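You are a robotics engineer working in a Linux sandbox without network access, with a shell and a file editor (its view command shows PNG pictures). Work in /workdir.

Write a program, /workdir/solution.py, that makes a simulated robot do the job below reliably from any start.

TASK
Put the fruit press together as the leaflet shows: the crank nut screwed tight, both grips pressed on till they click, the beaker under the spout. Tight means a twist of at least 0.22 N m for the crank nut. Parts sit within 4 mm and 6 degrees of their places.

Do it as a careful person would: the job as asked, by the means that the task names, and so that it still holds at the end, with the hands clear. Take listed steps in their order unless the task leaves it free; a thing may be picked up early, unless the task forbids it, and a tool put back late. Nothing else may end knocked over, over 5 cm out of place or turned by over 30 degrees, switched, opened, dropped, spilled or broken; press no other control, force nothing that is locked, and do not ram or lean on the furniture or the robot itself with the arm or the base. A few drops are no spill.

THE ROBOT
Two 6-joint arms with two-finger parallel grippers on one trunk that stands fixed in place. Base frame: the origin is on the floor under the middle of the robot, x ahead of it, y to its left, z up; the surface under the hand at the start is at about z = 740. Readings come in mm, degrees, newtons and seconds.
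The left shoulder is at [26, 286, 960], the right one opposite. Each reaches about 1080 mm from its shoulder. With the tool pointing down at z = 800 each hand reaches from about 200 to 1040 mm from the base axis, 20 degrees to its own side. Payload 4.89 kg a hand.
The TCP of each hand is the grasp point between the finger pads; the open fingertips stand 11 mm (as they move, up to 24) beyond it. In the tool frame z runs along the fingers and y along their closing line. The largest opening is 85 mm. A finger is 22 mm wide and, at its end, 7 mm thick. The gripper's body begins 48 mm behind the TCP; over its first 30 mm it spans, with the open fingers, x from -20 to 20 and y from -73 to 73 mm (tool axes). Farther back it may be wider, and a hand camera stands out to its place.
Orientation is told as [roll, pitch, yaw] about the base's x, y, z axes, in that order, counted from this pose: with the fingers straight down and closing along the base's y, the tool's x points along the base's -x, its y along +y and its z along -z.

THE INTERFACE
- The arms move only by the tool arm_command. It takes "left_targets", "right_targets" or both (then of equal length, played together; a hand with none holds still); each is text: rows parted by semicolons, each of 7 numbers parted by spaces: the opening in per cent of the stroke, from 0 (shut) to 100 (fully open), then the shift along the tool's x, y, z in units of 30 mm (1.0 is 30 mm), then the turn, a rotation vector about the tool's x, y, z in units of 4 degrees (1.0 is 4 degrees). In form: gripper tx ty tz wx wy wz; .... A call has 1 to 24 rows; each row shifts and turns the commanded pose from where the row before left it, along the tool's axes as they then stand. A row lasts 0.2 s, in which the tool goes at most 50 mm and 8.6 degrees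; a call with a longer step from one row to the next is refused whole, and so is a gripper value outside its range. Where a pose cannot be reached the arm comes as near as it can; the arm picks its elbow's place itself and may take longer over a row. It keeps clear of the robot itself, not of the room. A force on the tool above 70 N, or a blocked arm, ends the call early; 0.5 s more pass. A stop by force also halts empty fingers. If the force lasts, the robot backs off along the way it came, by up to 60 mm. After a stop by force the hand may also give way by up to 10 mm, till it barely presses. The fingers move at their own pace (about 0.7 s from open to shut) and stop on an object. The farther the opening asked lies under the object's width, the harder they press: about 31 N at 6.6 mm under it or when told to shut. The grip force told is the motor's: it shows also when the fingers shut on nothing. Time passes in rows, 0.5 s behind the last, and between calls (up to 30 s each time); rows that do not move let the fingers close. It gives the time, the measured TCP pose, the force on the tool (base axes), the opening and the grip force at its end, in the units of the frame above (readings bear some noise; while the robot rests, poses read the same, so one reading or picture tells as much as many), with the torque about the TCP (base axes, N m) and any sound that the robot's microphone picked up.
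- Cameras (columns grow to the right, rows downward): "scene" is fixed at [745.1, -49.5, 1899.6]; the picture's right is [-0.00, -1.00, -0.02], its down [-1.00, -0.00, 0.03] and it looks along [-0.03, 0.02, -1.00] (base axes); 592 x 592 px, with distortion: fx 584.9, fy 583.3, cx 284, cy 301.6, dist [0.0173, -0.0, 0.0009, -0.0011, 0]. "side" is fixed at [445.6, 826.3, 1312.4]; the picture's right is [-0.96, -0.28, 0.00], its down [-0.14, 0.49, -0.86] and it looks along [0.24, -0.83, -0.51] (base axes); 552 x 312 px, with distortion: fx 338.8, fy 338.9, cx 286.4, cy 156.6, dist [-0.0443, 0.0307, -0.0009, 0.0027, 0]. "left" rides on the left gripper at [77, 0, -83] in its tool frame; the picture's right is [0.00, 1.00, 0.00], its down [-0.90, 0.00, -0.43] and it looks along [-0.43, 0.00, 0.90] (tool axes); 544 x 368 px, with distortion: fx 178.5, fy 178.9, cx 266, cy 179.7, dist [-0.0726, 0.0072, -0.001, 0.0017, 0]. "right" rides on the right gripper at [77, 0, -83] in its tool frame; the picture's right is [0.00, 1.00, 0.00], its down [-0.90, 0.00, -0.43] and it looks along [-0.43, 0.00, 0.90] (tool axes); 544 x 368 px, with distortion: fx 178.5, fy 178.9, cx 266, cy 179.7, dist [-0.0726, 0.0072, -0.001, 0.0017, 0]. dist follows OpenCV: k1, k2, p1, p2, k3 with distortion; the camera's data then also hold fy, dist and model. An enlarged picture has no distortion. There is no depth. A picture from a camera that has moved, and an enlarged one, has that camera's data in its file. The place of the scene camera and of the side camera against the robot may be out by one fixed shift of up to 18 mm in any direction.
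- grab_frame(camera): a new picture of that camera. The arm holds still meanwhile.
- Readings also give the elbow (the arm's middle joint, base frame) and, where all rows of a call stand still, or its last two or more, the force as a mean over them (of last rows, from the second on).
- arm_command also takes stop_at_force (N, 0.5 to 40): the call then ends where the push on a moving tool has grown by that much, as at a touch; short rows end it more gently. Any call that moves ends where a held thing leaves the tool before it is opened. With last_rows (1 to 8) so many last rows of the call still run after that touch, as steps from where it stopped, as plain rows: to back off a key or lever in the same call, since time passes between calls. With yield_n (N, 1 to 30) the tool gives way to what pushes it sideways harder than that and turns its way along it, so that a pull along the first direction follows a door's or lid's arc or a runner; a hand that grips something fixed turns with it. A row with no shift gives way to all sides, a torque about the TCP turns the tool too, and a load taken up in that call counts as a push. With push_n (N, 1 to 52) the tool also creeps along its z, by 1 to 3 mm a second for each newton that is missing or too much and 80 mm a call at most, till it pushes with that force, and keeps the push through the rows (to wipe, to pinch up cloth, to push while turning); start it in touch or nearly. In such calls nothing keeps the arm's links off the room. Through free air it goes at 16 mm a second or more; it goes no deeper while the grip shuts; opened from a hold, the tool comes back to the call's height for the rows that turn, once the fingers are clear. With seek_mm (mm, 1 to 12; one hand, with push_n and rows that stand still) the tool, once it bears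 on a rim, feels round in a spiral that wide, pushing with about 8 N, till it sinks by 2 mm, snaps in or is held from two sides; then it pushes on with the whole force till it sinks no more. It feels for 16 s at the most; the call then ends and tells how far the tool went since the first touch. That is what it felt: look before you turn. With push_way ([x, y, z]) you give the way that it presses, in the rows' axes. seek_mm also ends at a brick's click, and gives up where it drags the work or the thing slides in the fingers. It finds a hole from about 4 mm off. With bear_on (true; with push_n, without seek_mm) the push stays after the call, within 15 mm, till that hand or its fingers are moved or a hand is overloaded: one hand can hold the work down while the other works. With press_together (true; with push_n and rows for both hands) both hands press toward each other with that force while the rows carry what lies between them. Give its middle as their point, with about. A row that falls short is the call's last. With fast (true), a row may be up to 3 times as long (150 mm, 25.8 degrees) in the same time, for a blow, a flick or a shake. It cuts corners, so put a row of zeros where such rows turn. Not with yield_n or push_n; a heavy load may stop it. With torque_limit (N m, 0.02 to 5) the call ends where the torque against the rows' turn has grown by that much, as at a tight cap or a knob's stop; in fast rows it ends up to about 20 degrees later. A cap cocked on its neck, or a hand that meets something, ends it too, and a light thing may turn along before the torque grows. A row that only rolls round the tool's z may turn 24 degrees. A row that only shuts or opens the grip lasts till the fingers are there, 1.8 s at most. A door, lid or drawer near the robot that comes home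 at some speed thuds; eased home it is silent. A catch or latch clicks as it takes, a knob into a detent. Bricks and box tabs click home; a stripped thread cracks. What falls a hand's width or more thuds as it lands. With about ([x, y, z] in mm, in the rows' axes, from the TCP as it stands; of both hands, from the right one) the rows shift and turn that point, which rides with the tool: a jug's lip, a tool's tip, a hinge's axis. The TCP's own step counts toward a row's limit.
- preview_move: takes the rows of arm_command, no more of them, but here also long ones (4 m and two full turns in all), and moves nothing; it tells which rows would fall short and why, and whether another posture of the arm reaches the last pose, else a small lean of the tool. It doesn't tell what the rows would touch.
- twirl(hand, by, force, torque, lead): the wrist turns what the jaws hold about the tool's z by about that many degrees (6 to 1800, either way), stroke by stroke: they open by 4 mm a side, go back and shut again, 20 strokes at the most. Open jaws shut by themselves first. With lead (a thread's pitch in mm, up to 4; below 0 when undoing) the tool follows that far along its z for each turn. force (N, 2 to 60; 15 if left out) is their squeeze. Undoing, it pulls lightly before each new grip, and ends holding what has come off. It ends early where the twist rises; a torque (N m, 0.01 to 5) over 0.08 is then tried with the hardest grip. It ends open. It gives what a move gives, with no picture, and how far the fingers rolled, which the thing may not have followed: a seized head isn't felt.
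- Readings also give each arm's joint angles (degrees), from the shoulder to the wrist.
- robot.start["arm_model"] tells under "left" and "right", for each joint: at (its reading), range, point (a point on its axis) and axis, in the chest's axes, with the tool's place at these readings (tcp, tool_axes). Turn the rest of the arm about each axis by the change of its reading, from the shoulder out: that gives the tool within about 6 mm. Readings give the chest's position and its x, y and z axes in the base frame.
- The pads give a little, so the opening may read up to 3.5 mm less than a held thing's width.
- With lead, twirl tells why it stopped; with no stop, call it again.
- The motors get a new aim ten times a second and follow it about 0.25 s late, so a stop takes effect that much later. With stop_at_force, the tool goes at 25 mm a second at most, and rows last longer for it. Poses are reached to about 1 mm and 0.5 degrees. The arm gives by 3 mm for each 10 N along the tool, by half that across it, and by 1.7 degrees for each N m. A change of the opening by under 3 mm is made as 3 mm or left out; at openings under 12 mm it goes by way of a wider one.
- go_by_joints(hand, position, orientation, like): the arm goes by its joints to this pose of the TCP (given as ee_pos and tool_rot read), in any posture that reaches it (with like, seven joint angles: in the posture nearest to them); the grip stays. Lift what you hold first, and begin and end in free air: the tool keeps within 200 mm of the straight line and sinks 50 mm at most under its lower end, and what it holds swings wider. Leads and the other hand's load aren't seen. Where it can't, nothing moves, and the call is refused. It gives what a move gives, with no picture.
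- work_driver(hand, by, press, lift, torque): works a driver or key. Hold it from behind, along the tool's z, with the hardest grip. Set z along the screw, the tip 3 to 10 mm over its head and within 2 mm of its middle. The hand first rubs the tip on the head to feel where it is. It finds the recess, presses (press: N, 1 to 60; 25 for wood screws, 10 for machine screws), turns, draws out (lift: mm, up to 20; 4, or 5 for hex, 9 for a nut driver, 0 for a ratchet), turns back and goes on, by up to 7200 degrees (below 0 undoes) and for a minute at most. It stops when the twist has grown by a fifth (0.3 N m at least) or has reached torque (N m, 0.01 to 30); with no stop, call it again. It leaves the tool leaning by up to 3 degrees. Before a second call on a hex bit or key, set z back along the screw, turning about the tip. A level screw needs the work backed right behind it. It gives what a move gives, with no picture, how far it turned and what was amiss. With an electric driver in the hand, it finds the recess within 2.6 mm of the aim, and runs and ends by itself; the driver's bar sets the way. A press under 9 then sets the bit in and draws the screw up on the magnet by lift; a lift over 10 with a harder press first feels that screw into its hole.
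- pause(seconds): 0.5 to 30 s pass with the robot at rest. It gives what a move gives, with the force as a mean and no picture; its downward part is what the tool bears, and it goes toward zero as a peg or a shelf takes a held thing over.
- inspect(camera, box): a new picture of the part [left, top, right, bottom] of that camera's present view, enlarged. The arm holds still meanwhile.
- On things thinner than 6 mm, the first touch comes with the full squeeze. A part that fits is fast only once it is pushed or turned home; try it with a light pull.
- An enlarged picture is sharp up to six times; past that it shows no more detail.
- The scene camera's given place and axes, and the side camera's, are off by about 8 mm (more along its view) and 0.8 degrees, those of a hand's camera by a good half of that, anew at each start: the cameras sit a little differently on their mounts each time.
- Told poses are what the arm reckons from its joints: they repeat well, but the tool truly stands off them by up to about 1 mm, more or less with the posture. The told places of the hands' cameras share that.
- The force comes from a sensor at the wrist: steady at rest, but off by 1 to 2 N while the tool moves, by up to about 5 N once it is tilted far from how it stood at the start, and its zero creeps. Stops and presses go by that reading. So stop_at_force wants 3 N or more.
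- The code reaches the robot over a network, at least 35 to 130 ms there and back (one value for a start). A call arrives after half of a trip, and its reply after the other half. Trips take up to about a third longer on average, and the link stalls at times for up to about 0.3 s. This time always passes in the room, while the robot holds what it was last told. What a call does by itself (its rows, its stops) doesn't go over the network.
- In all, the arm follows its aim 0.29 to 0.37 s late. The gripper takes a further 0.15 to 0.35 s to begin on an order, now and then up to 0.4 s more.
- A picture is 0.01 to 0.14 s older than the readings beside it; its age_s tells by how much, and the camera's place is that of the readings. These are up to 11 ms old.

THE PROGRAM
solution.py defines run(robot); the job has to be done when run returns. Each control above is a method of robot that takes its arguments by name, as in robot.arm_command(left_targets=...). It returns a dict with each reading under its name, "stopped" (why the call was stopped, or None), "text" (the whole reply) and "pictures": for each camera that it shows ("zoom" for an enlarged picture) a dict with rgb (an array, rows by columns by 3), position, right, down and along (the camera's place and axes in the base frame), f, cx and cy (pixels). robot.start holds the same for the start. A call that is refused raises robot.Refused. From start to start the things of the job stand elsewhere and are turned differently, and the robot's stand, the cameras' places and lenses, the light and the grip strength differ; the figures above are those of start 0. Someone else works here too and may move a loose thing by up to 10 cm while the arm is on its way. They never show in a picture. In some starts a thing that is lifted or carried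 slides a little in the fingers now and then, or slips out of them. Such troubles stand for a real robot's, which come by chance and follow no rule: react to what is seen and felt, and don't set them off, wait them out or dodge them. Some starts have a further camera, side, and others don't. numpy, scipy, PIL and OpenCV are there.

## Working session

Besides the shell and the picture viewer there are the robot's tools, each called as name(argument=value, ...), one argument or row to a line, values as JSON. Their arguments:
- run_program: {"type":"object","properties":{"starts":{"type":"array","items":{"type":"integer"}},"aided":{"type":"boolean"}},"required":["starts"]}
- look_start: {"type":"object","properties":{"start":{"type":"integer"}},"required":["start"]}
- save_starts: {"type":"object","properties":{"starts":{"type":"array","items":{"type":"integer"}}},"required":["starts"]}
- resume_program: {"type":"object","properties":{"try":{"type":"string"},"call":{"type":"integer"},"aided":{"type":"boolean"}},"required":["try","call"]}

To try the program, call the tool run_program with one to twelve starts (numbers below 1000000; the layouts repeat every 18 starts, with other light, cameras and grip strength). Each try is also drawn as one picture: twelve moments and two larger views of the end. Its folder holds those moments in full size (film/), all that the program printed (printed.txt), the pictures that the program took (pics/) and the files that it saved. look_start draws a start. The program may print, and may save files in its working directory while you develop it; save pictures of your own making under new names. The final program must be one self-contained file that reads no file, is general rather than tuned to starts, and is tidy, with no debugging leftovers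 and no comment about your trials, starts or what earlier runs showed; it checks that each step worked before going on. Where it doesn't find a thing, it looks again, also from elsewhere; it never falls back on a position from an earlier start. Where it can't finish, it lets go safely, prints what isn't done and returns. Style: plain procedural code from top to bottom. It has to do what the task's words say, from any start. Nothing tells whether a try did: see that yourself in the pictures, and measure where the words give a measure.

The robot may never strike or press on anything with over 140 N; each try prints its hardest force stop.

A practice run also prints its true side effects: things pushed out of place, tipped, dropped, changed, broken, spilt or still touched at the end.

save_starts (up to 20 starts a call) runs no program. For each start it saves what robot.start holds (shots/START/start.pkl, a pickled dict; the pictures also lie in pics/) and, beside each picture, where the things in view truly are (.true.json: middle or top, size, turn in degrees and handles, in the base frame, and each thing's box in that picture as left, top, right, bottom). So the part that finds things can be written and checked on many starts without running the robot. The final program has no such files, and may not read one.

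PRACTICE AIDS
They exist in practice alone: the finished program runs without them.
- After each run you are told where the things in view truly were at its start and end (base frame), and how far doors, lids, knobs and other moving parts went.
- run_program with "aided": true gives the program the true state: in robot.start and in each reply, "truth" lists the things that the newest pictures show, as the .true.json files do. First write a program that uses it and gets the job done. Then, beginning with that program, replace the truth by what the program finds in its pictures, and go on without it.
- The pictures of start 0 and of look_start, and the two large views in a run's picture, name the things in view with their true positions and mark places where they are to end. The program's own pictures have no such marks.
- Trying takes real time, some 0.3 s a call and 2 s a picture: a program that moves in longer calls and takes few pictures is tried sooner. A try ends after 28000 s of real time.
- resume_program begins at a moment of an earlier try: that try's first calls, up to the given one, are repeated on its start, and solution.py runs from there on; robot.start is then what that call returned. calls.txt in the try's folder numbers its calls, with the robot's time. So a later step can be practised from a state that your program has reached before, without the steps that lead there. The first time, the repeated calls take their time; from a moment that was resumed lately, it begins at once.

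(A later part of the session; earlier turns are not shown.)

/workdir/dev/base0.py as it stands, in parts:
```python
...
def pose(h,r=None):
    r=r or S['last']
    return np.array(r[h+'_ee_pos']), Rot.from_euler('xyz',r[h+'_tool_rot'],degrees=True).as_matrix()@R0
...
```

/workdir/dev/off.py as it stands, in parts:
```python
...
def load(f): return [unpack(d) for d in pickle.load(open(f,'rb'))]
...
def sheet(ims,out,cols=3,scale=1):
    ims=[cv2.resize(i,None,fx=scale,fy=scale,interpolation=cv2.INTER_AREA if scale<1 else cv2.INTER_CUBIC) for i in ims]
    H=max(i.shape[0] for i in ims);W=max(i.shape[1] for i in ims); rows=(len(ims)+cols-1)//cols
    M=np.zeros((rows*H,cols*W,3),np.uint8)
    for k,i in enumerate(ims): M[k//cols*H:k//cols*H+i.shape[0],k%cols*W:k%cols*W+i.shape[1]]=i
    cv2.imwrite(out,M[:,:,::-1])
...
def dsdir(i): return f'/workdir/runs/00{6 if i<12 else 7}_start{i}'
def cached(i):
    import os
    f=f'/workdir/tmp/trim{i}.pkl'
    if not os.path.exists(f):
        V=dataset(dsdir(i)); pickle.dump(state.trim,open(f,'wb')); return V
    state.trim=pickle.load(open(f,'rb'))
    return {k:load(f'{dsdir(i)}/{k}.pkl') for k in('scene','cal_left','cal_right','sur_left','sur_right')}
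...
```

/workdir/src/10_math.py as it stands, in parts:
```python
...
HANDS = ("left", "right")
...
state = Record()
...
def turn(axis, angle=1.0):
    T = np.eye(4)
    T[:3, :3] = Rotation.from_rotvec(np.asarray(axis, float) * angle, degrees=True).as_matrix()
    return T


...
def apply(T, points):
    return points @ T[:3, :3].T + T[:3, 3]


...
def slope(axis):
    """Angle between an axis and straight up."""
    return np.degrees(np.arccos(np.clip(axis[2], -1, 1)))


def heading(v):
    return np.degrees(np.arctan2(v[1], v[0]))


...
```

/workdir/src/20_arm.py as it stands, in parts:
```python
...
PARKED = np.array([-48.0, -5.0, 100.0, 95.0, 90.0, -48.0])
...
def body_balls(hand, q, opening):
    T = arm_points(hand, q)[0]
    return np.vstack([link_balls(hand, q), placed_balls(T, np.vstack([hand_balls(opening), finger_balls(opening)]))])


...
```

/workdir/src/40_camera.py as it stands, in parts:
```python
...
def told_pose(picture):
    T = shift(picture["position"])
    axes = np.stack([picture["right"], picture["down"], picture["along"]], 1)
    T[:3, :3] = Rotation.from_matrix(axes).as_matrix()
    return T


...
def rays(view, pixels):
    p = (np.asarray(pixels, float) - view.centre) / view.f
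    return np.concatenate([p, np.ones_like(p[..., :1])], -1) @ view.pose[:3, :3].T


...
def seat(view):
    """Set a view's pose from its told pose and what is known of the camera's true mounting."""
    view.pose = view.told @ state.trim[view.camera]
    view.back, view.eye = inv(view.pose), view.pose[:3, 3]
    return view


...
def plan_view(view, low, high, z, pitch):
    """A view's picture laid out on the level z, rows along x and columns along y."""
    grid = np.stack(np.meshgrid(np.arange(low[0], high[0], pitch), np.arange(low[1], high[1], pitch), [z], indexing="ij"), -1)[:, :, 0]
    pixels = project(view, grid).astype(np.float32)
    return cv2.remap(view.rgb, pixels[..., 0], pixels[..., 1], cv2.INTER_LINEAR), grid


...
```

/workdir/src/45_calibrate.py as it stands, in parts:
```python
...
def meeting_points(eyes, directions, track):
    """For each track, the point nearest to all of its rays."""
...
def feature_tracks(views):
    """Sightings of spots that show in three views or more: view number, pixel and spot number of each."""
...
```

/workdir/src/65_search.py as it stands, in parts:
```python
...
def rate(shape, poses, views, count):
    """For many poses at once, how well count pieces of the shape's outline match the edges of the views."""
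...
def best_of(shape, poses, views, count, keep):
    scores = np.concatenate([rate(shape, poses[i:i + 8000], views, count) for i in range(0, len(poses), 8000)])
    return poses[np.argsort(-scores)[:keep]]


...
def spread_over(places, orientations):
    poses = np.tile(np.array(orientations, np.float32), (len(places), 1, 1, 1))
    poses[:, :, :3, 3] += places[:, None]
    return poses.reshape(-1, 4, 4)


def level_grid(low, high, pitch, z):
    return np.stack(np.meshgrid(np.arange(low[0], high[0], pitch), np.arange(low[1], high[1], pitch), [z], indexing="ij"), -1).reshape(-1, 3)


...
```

```bash
cd /workdir; export OMP_NUM_THREADS=1; cat > tmp/x.py <<'E'
exec(open('/workdir/dev/off.py').read())
for i in range(18):
    press,board,parts=pickle.load(open(f'tmp/pb{i}.pkl','rb'))
    print(i,'press',press[:3,3].round(),round(heading(press[:3,0])),end=' | ')
    for p in sorted(parts,key=lambda p:p.kind):
        c=apply(p.pose,SHAPES[p.kind].middle)-press[:3,3]
        if p.kind=='stave':
            print(f"s({c[0]:.0f},{c[1]:.0f},{c[2]:.0f};L{np.degrees(np.arcsin(abs(p.pose[2,2]))):.0f} W{np.degrees(np.arcsin(abs(p.pose[2,0]))):.0f})",end=' ')
        else: print(f"{p.kind[:2]}({c[0]:.0f},{c[1]:.0f};{slope(p.pose[:3,2]):.0f})",end=' ')
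    print()
E
python tmp/x.py; ls runs/002_start0 runs/002_start0/pics
```

```text
0 press [800. -19. 752.] -180 | be(-204,46;1) bl(-105,-147;0) bl(-75,-280;0) cr(-170,-225;1) di(45,-200;2) gr(-211,-461;85) gr(45,-448;85) ho(-4,286;0) pl(45,-350;1) s(-7,119,16;L0 W90) s(-65,153,6;L0 W0) s(-90,396,5;L0 W0) s(-136,57,12;L6 W2) s(-168,328,56;L90 W0) s(-152,267,6;L0 W4) s(-167,376,56;L90 W0) s(70,126,14;L0 W13) s(-117,328,55;L90 W0) s(92,145,4;L1 W1) wa(-165,-336;2) 
1 press [700.  80. 751.] 180 | be(57,193;2) bl(-63,-137;1) bl(-84,-218;0) cr(-170,-225;0) di(44,-201;1) gr(-16,-396;83) gr(-199,-353;83) ho(26,330;0) pl(78,-366;1) s(-132,439,1;L1 W34) s(-195,-34,5;L1 W4) s(-81,249,22;L11 W28) s(-151,275,25;L17 W15) s(-91,356,56;L90 W0) s(-207,-82,5;L0 W0) s(-193,269,28;L19 W4) s(-91,181,54;L79 W0) s(-126,226,19;L6 W32) s(-105,154,55;L86 W0) wa(-116,-409;2) 
2 press [451.  29. 751.] 180 | be(-62,211;1) bl(-82,-153;0) bl(-75,-280;1) cr(-169,-169;1) di(92,-179;1) gr(-213,-401;85) gr(-170,-386;81) ho(25,331;0) pl(119,-351;1) s(-151,207,55;L90 W0) s(61,141,4;L0 W3) s(-203,22,55;L90 W0) s(55,185,5;L0 W2) s(-214,108,19;L9 W8) s(-58,143,5;L0 W0) s(62,233,5;L0 W2) s(-197,75,5;L1 W0) s(-155,420,55;L90 W0) s(-224,417,4;L0 W1) wa(-66,-416;1) 
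3 press [750.  29. 751.] 180 | be(-28,148;0) bl(-74,-306;1) bl(-98,-161;0) cr(-201,-240;0) di(37,-223;1) gr(-224,-471;84) gr(-119,-369;85) ho(25,330;0) pl(45,-350;0) s(-81,352,5;L1 W0) s(82,209,6;L0 W0) s(-201,115,20;L0 W19) s(-182,49,6;L0 W1) s(-62,209,5;L0 W1) s(-215,185,16;L19 W19) s(-217,315,55;L90 W0) s(-153,292,56;L90 W0) s(-122,424,56;L90 W0) s(-218,85,6;L1 W1) wa(-137,-434;34) 
4 press [750. 130. 752.] 180 | be(71,192;1) bl(-104,-142;1) bl(-179,-284;1) cr(-201,-26;0) di(1,-219;1) gr(-214,-393;84) gr(-111,-352;84) ho(25,330;0) pl(64,-377;1) s(-60,203,6;L0 W4) s(-181,144,48;L49 W5) s(-19,161,5;L0 W1) s(-172,303,22;L0 W1) s(-86,322,56;L90 W0) s(-217,88,6;L0 W1) s(-196,328,56;L82 W0) s(-221,397,6;L0 W0) s(4,232,56;L90 W0) s(-219,241,14;L23 W3) wa(-77,-433;38) 
5 press [500.  80. 752.] 180 | be(42,180;6) bl(-111,-144;0) bl(-84,-246;0) cr(-170,-225;0) di(105,-207;2) gr(-218,-412;83) gr(-138,-338;81) ho(25,331;0) pl(45,-351;1) s(-195,-50,5;L0 W2) s(-90,359,56;L90 W0) s(-134,219,22;L0 W3) s(-23,181,56;L90 W0) s(5,201,23;L7 W82) s(-211,107,6;L0 W1) s(-32,133,5;L0 W1) s(-65,175,15;L0 W43) s(-113,439,3;L3 W25) s(90,187,5;L0 W0) wa(-74,-436;31) 
6 press [800.  79. 752.] 180 | be(74,206;0) bl(-108,-308;0) bl(-84,-171;2) cr(-188,-184;1) di(50,-171;3) gr(-116,-444;85) gr(-74,-410;78) ho(26,330;0) pl(90,-356;1) s(-96,425,5;L0 W1) s(-96,305,55;L90 W0) s(-79,227,5;L1 W2) s(-176,226,21;L12 W20) s(-204,276,21;L9 W5) s(-236,285,0;L2 W26) s(-232,95,3;L3 W25) s(-83,125,55;L90 W0) s(5,134,6;L1 W5) s(-131,232,56;L90 W0) wa(-203,-395;6) 
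7 press [801.  80. 751.] 180 | be(64,153;1) bl(-84,-289;1) bl(-75,-190;1) cr(-170,-225;1) di(55,-222;2) gr(-2,-401;85) gr(-209,-351;87) ho(25,331;0) pl(98,-379;1) s(-163,255,57;L90 W0) s(-224,283,7;L1 W4) s(-39,172,6;L0 W1) s(-80,280,6;L0 W1) s(-169,366,57;L90 W0) s(-80,171,55;L89 W1) s(-113,-136,4;L0 W2) s(-192,-19,5;L0 W0) s(-141,194,55;L90 W0) s(53,219,6;L0 W3) wa(-96,-354;1) 
8 press [749. 130. 753.] 180 | be(-18,190;0) bl(-69,-160;1) bl(-78,-259;0) cr(-165,-247;0) di(79,-222;2) gr(-170,-335;1) gr(-210,-409;83) ho(25,330;0) pl(102,-379;1) s(-81,246,55;L90 W0) s(-9,148,11;L0 W26) s(-162,81,9;L3 W1) s(-216,442,1;L1 W36) s(-205,21,6;L0 W1) s(-137,263,55;L90 W0) s(-82,157,5;L0 W0) s(-154,363,6;L1 W2) s(-148,203,56;L90 W0) s(-11,122,5;L1 W7) wa(-68,-437;27) 
9 press [450.  29. 752.] 180 | be(51,181;2) bl(-94,-294;0) bl(-75,-190;1) cr(-182,-246;0) di(45,-200;2) gr(-138,-494;86) gr(-190,-422;82) ho(25,330;0) pl(134,-359;12) s(-204,91,13;L16 W13) s(-100,128,18;L5 W33) s(-189,48,5;L0 W0) s(-51,113,46;L52 W1) s(-238,402,-1;L0 W24) s(69,506,-7;L0 W1) s(-223,238,13;L22 W1) s(-102,315,54;L73 W0) s(-63,-137,6;L0 W0) s(-124,327,56;L82 W1) wa(-75,-370;2) 
10 press [550.  80. 752.] -180 | be(85,177;1) bl(-74,-280;0) bl(-92,-167;0) cr(-190,-255;0) di(96,-233;2) gr(-201,-493;83) gr(-219,-379;85) ho(25,330;0) pl(89,-377;1) s(-87,370,55;L90 W0) s(-194,-143,4;L0 W1) s(-14,122,5;L0 W0) s(-161,440,1;L0 W31) s(-122,166,21;L4 W21) s(-189,67,6;L0 W2) s(-219,172,14;L23 W3) s(-39,183,56;L90 W0) s(-61,217,6;L0 W1) s(15,199,5;L0 W0) wa(-74,-371;1) 
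11 press [500.  80. 752.] 180 | be(61,136;1) bl(-97,-197;1) bl(-62,-318;0) cr(-170,-225;0) di(71,-203;1) gr(-51,-420;81) gr(-126,-395;87) ho(25,330;0) pl(80,-377;0) s(-133,348,21;L0 W2) s(-39,173,5;L0 W1) s(-149,406,6;L0 W1) s(-217,78,5;L0 W1) s(-178,232,22;L1 W4) s(-144,186,20;L9 W9) s(-151,134,6;L1 W3) s(-93,-128,5;L0 W2) s(-192,267,56;L88 W0) s(-135,302,17;L0 W65) wa(-183,-391;1) 
12 press [550.  30. 752.] 180 | be(55,175;1) bl(-21,-305;0) bl(-53,-224;0) cr(-172,-272;0) di(45,-200;1) gr(-212,-373;83) gr(-92,-381;87) ho(26,330;0) pl(104,-359;0) s(-95,86,10;L4 W2) s(25,192,22;L1 W61) s(-155,253,55;L90 W0) s(-152,338,5;L0 W1) s(21,119,5;L0 W1) s(-9,167,55;L90 W0) s(-200,-103,5;L0 W0) s(-141,421,55;L90 W0) s(-178,-174,5;L0 W1) s(-41,199,5;L0 W6) wa(-33,-419;3) 
13 press [700.  80. 752.] 180 | be(-27,157;1) bl(-104,-293;1) bl(-104,-148;1) cr(-170,-225;1) di(114,-196;1) gr(-214,-339;84) gr(-95,-463;83) ho(7,325;0) pl(45,-350;0) s(-216,-124,5;L0 W2) s(70,139,5;L0 W0) s(-151,384,5;L0 W2) s(-170,209,53;L66 W1) s(-166,103,12;L8 W1) s(-190,31,5;L0 W2) s(49,196,5;L0 W0) s(-150,304,56;L90 W0) s(-222,268,6;L1 W3) s(-196,204,55;L82 W1) wa(-75,-370;2) 
14 press [451.  30. 751.] 180 | be(53,154;2) bl(-110,-210;0) bl(-107,-280;3) cr(-200,-163;0) di(94,-220;1) gr(-150,-419;87) gr(-214,-410;82) ho(26,331;0) pl(29,-371;1) s(102,194,5;L2 W0) s(-40,-125,5;L0 W2) s(-219,-55,4;L0 W0) s(-10,206,3;L1 W0) s(-81,339,4;L2 W1) s(-164,285,54;L90 W0) s(-157,406,3;L1 W0) s(-214,89,4;L0 W2) s(-218,47,4;L0 W2) s(-36,145,5;L1 W6) wa(-121,-361;2) 
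15 press [449.  80. 752.] 180 | be(72,140;1) bl(-96,-259;1) bl(-71,-145;1) cr(-194,-91;1) di(45,-200;1) gr(-61,-347;82) gr(-187,-415;84) ho(25,330;1) pl(94,-353;1) s(-133,165,55;L90 W0) s(9,220,5;L0 W1) s(-213,92,5;L0 W2) s(-133,226,21;L12 W18) s(-81,172,5;L0 W0) s(-170,325,19;L9 W21) s(-83,296,57;L90 W0) s(-211,440,5;L9 W4) s(-11,164,5;L0 W0) s(-118,328,57;L89 W0) wa(-125,-405;1) 
16 press [500.  80. 752.] -180 | be(39,179;2) bl(-105,-210;1) bl(-88,-292;0) cr(-170,-224;0) di(21,-164;1) gr(-211,-355;83) gr(-139,-419;83) ho(25,330;1) pl(69,-366;1) s(74,197,13;L0 W33) s(50,118,5;L0 W3) s(-187,441,-1;L1 W30) s(-22,155,55;L90 W0) s(-172,230,56;L90 W0) s(-90,327,55;L90 W0) s(-208,52,6;L0 W1) s(-30,217,5;L1 W1) s(-91,372,55;L90 W0) s(-71,132,4;L2 W1) wa(-68,-420;2) 
17 press [650.  30. 752.] -180 | be(24,187;1) bl(-73,-208;1) bl(-1,-182;1) cr(-213,-76;0) di(-174,-221;2) gr(-124,-396;85) gr(-128,-350;85) ho(26,330;0) pl(45,-350;1) s(-78,434,4;L10 W9) s(-161,268,56;L90 W0) s(-60,91,52;L56 W16) s(-86,226,55;L90 W0) s(-90,321,5;L0 W0) s(-125,160,22;L0 W1) s(87,152,5;L1 W1) s(-206,-2,23;L20 W2) s(-223,440,43;L90 W0) s(-46,153,5;L0 W0) wa(-75,-370;4) 
runs/002_start0:
calls.txt
film
film.png
pics
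printed.txt
solution.py
z0.png
z1.png
z2.png
z3.png
z4.png
z5.png
z6.png
z7.png
z8.png
z9.png

runs/002_start0/pics:
000_left.json
000_left.png
000_right.json
000_right.png
000_scene.json
000_scene.png
000_side.json
000_side.png
001_zoom.json
001_zoom.png
002_zoom.json
002_zoom.png
003_zoom.json
003_zoom.png
004_zoom.json
004_zoom.png
005_zoom.json
005_zoom.png
006_zoom.json
006_zoom.png
007_zoom.json
007_zoom.png
008_zoom.json
008_zoom.png
009_zoom.json
009_zoom.png
010_zoom.json
010_zoom.png
```

```bash
cd /workdir; python - <<'E'
import cv2,numpy as np
for i in range(10):
    im=cv2.imread(f'runs/002_start0/z{i}.png'); print(i,im.shape)
ims=[cv2.resize(cv2.imread(f'runs/002_start0/z{i}.png'),(300,300)) for i in range(10)]
cv2.imwrite('tmp/a.png',np.vstack([np.hstack(ims[:5]),np.hstack(ims[5:])]))
E
```

```text
0 (592, 592, 3)
1 (592, 592, 3)
2 (592, 592, 3)
3 (592, 592, 3)
4 (592, 592, 3)
5 (592, 592, 3)
6 (592, 592, 3)
7 (592, 592, 3)
8 (592, 592, 3)
9 (592, 592, 3)
```

View /workdir/tmp/a.png

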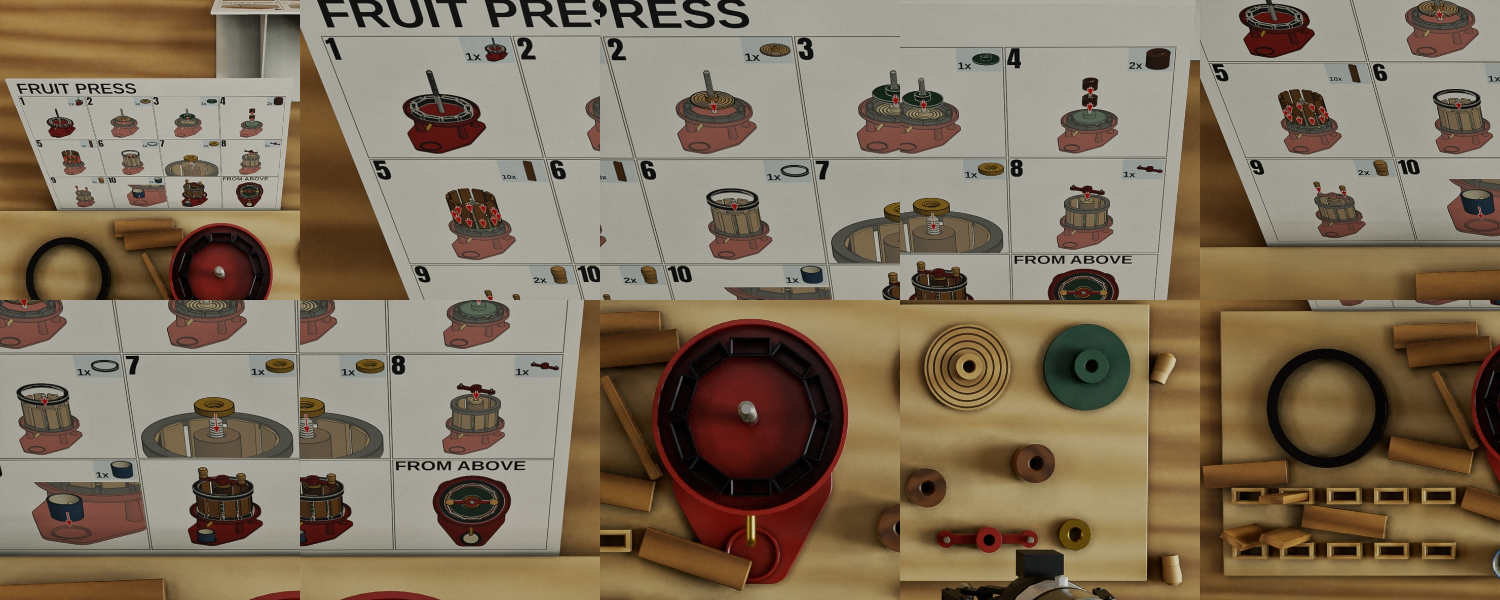

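```bash
cd /workdir; export OMP_NUM_THREADS=1; cat > tmp/x.py <<'E'
exec(open('/workdir/dev/off.py').read())
ims=[]
for i in range(18):
    cached(i); state.press,state.board,parts=pickle.load(open(f'tmp/pb{i}.pkl','rb')); c=state.board[:3,3]
    j=json.load(open(dsdir(i)+'/pics/001_zoom.json')) if 0 else None
    f=sorted(glob.glob(dsdir(i)+'/pics/*_zoom.json'))[0]; z=json.load(open(f)); z=z.get('camera',z) if isinstance(z.get('camera'),dict) else z
    rgb=cv2.imread(f.replace('.json','.png'))[:,:,::-1].copy()
    v=seat(Record(camera='scene',told=told_pose(z),f=z['f'],centre=np.array([z['cx'],z['cy']]),rgb=rgb,body=np.zeros((0,4))))
    im,g=plan_view(v,c[:2]-[300,750],c[:2]+[560,750],745,4.5)
    im=np.ascontiguousarray(im[::-1,::-1]); cv2.putText(im,str(i),(5,20),0,.7,(255,255,255),2); ims.append(im)
sheet(ims,'tmp/a.png',5)
E
python tmp/x.py
```

```text
(no output)
```

View /workdir/tmp/a.png

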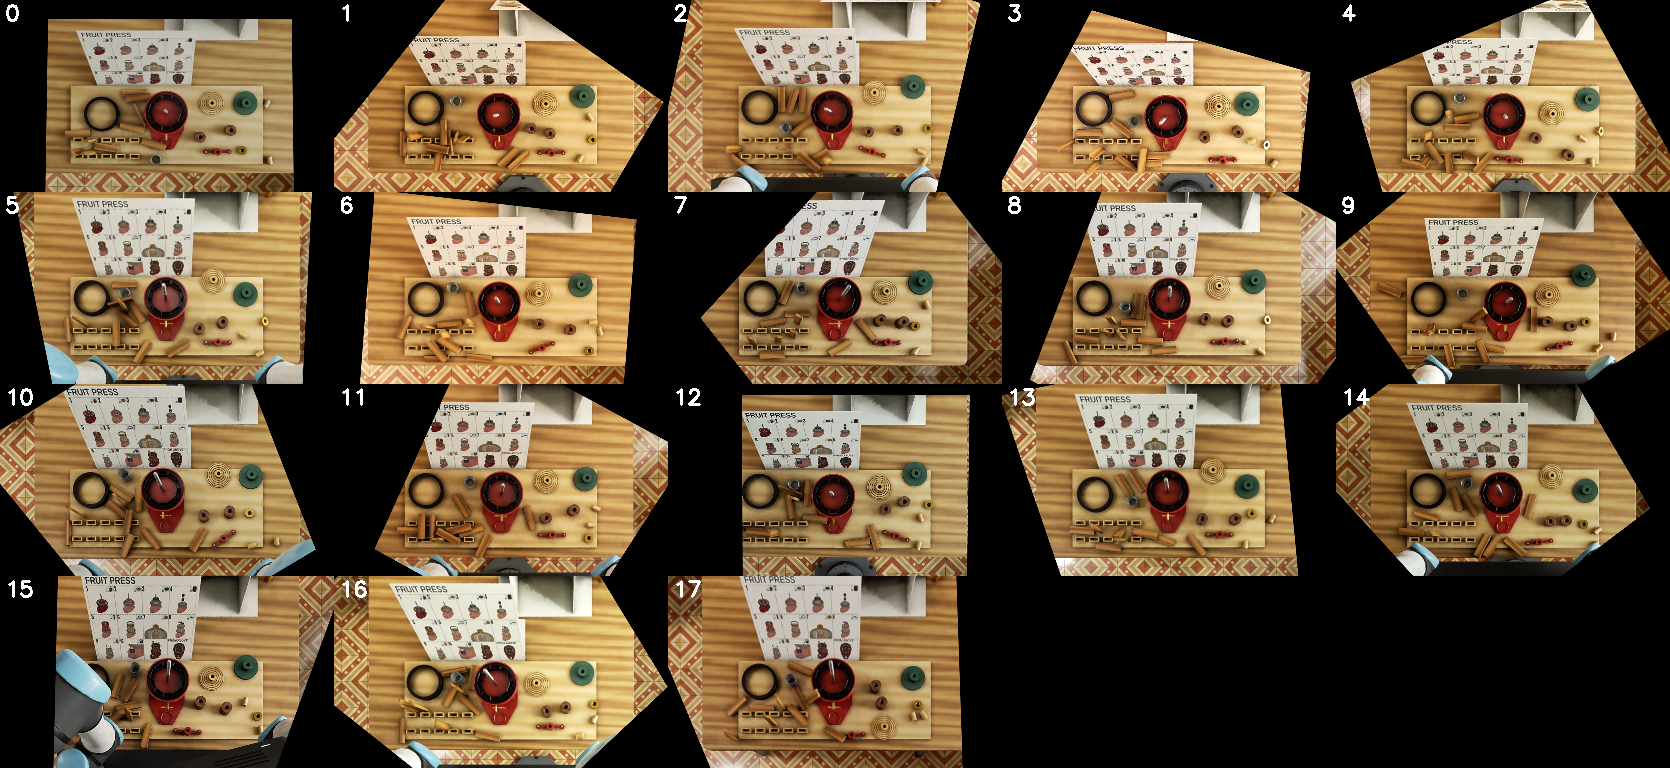

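```bash
cd /workdir; export OMP_NUM_THREADS=1; cat > tmp/x.py <<'E'
exec(open('/workdir/dev/off.py').read())
for i in (0,2,7,9,12,16):
    V=cached(i); state.press,state.board,parts=pickle.load(open(f'tmp/pb{i}.pkl','rb')); c=state.board[:3,3]
    vs=V['cal_left']+V['cal_right']+V['sur_left']
    s,px,tr=feature_tracks(vs)
    d=np.array([rays(vs[k],u) for k,u in zip(s,px)]); P=meeting_points(np.array([vs[k].eye for k in s]),d,tr)-c
    L=P[(P[:,0]>170)&(P[:,0]<330)&(P[:,2]>5)&(P[:,2]<300)]
    for k in range(4):
        A=np.c_[np.ones(len(L)),L[:,2],L[:,1]]; w=np.linalg.lstsq(A,L[:,0],rcond=None)[0]; r=A@w-L[:,0]; L=L[np.abs(r)<2.5*np.std(r)]
    print(i,len(L),'x0,slope,yaw',w,L.min(0),L.max(0))
E
python tmp/x.py
```

```text
0 185 x0,slope,yaw [179.02   0.58   0.  ] [181.16 -78.66   6.23] [267.32 270.9  154.81]
2 184 x0,slope,yaw [178.66   0.58   0.  ] [ 181.39 -115.65    6.27] [260.82 297.85 142.77]
7 270 x0,slope,yaw [180.95   0.57  -0.01] [181.07 -99.43   5.02] [266.83 271.64 148.95]
9 441 x0,slope,yaw [178.23   0.58  -0.  ] [ 181.06 -118.48    5.02] [264.74 270.62 149.12]
12 263 x0,slope,yaw [177.5    0.58   0.  ] [ 179.98 -100.2     5.19] [262.33 259.28 142.39]
16 332 x0,slope,yaw [178.63   0.58   0.  ] [181.85 -99.83   7.22] [268.94 270.88 153.19]
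```

```bash
cd /workdir; export OMP_NUM_THREADS=1; cp -r src tmp/src_v1; cat > tmp/x.py <<'E'
exec(open('/workdir/dev/off.py').read())
for i in range(18):
    state.trim['scene']=np.eye(4); state.press,state.board,parts=pickle.load(open(f'tmp/pb{i}.pkl','rb')); c=state.press[:3,3]
    f=sorted(glob.glob(dsdir(i)+'/pics/*_zoom.json'))[0]; z=json.load(open(f)); z=z.get('camera',z) if isinstance(z.get('camera'),dict) else z
    rgb=cv2.imread(f.replace('.json','.png'))[:,:,::-1].copy()
    v=seat(Record(camera='scene',told=told_pose(z),f=z['f'],centre=np.array([z['cx'],z['cy']]),rgb=rgb,body=np.vstack([body_balls(h,PARKED,85) for h in HANDS])))
    t=time.time()
    places=level_grid((300,-400),(1000,500),4,752)
    poses=best_of(PRESS,spread_over(places,[turn(Z,180)]),[v],80,1500)
    poses=best_of(PRESS,poses,[v],500,1500); sc=rate(PRESS,poses,[v],500)
    far=np.linalg.norm(poses[:,:3,3]-poses[0,:3,3],axis=1)>30
    print(i,(poses[0,:3,3]-c).round(),sc[0].round(2),sc[far][0].round(2),round(time.time()-t,1))
E
python tmp/x.py
```

```text
0 [-0. 11.  0.] 0.14 0.04 0.2
1 [-12.  -8.   1.] 0.18 0.04 0.1
2 [-11.  11.   1.] 0.18 0.06 0.1
3 [ 6. -5.  1.] 0.18 0.05 0.1
4 [ 6. -6.  0.] 0.19 0.05 0.1
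5 [ 0. -8.  0.] 0.16 0.05 0.1
6 [ -8. -11.   0.] 0.17 0.05 0.1
7 [3. 4. 1.] 0.18 0.05 0.1
8 [-13.  -2.  -1.] 0.17 0.05 0.1
9 [-2. -9.  0.] 0.16 0.05 0.1
10 [-2.  8.  0.] 0.19 0.05 0.1
11 [ 8. 12.  0.] 0.18 0.05 0.1
12 [-6.  2.  0.] 0.18 0.06 0.1
13 [-12. -20.   0.] 0.15 0.06 0.1
14 [ 5. -6.  1.] 0.17 0.04 0.1
15 [ 7. -8.  0.] 0.17 0.05 0.1
16 [16. -4.  0.] 0.19 0.06 0.1
17 [  6. -14.   0.] 0.16 0.04 0.1
```

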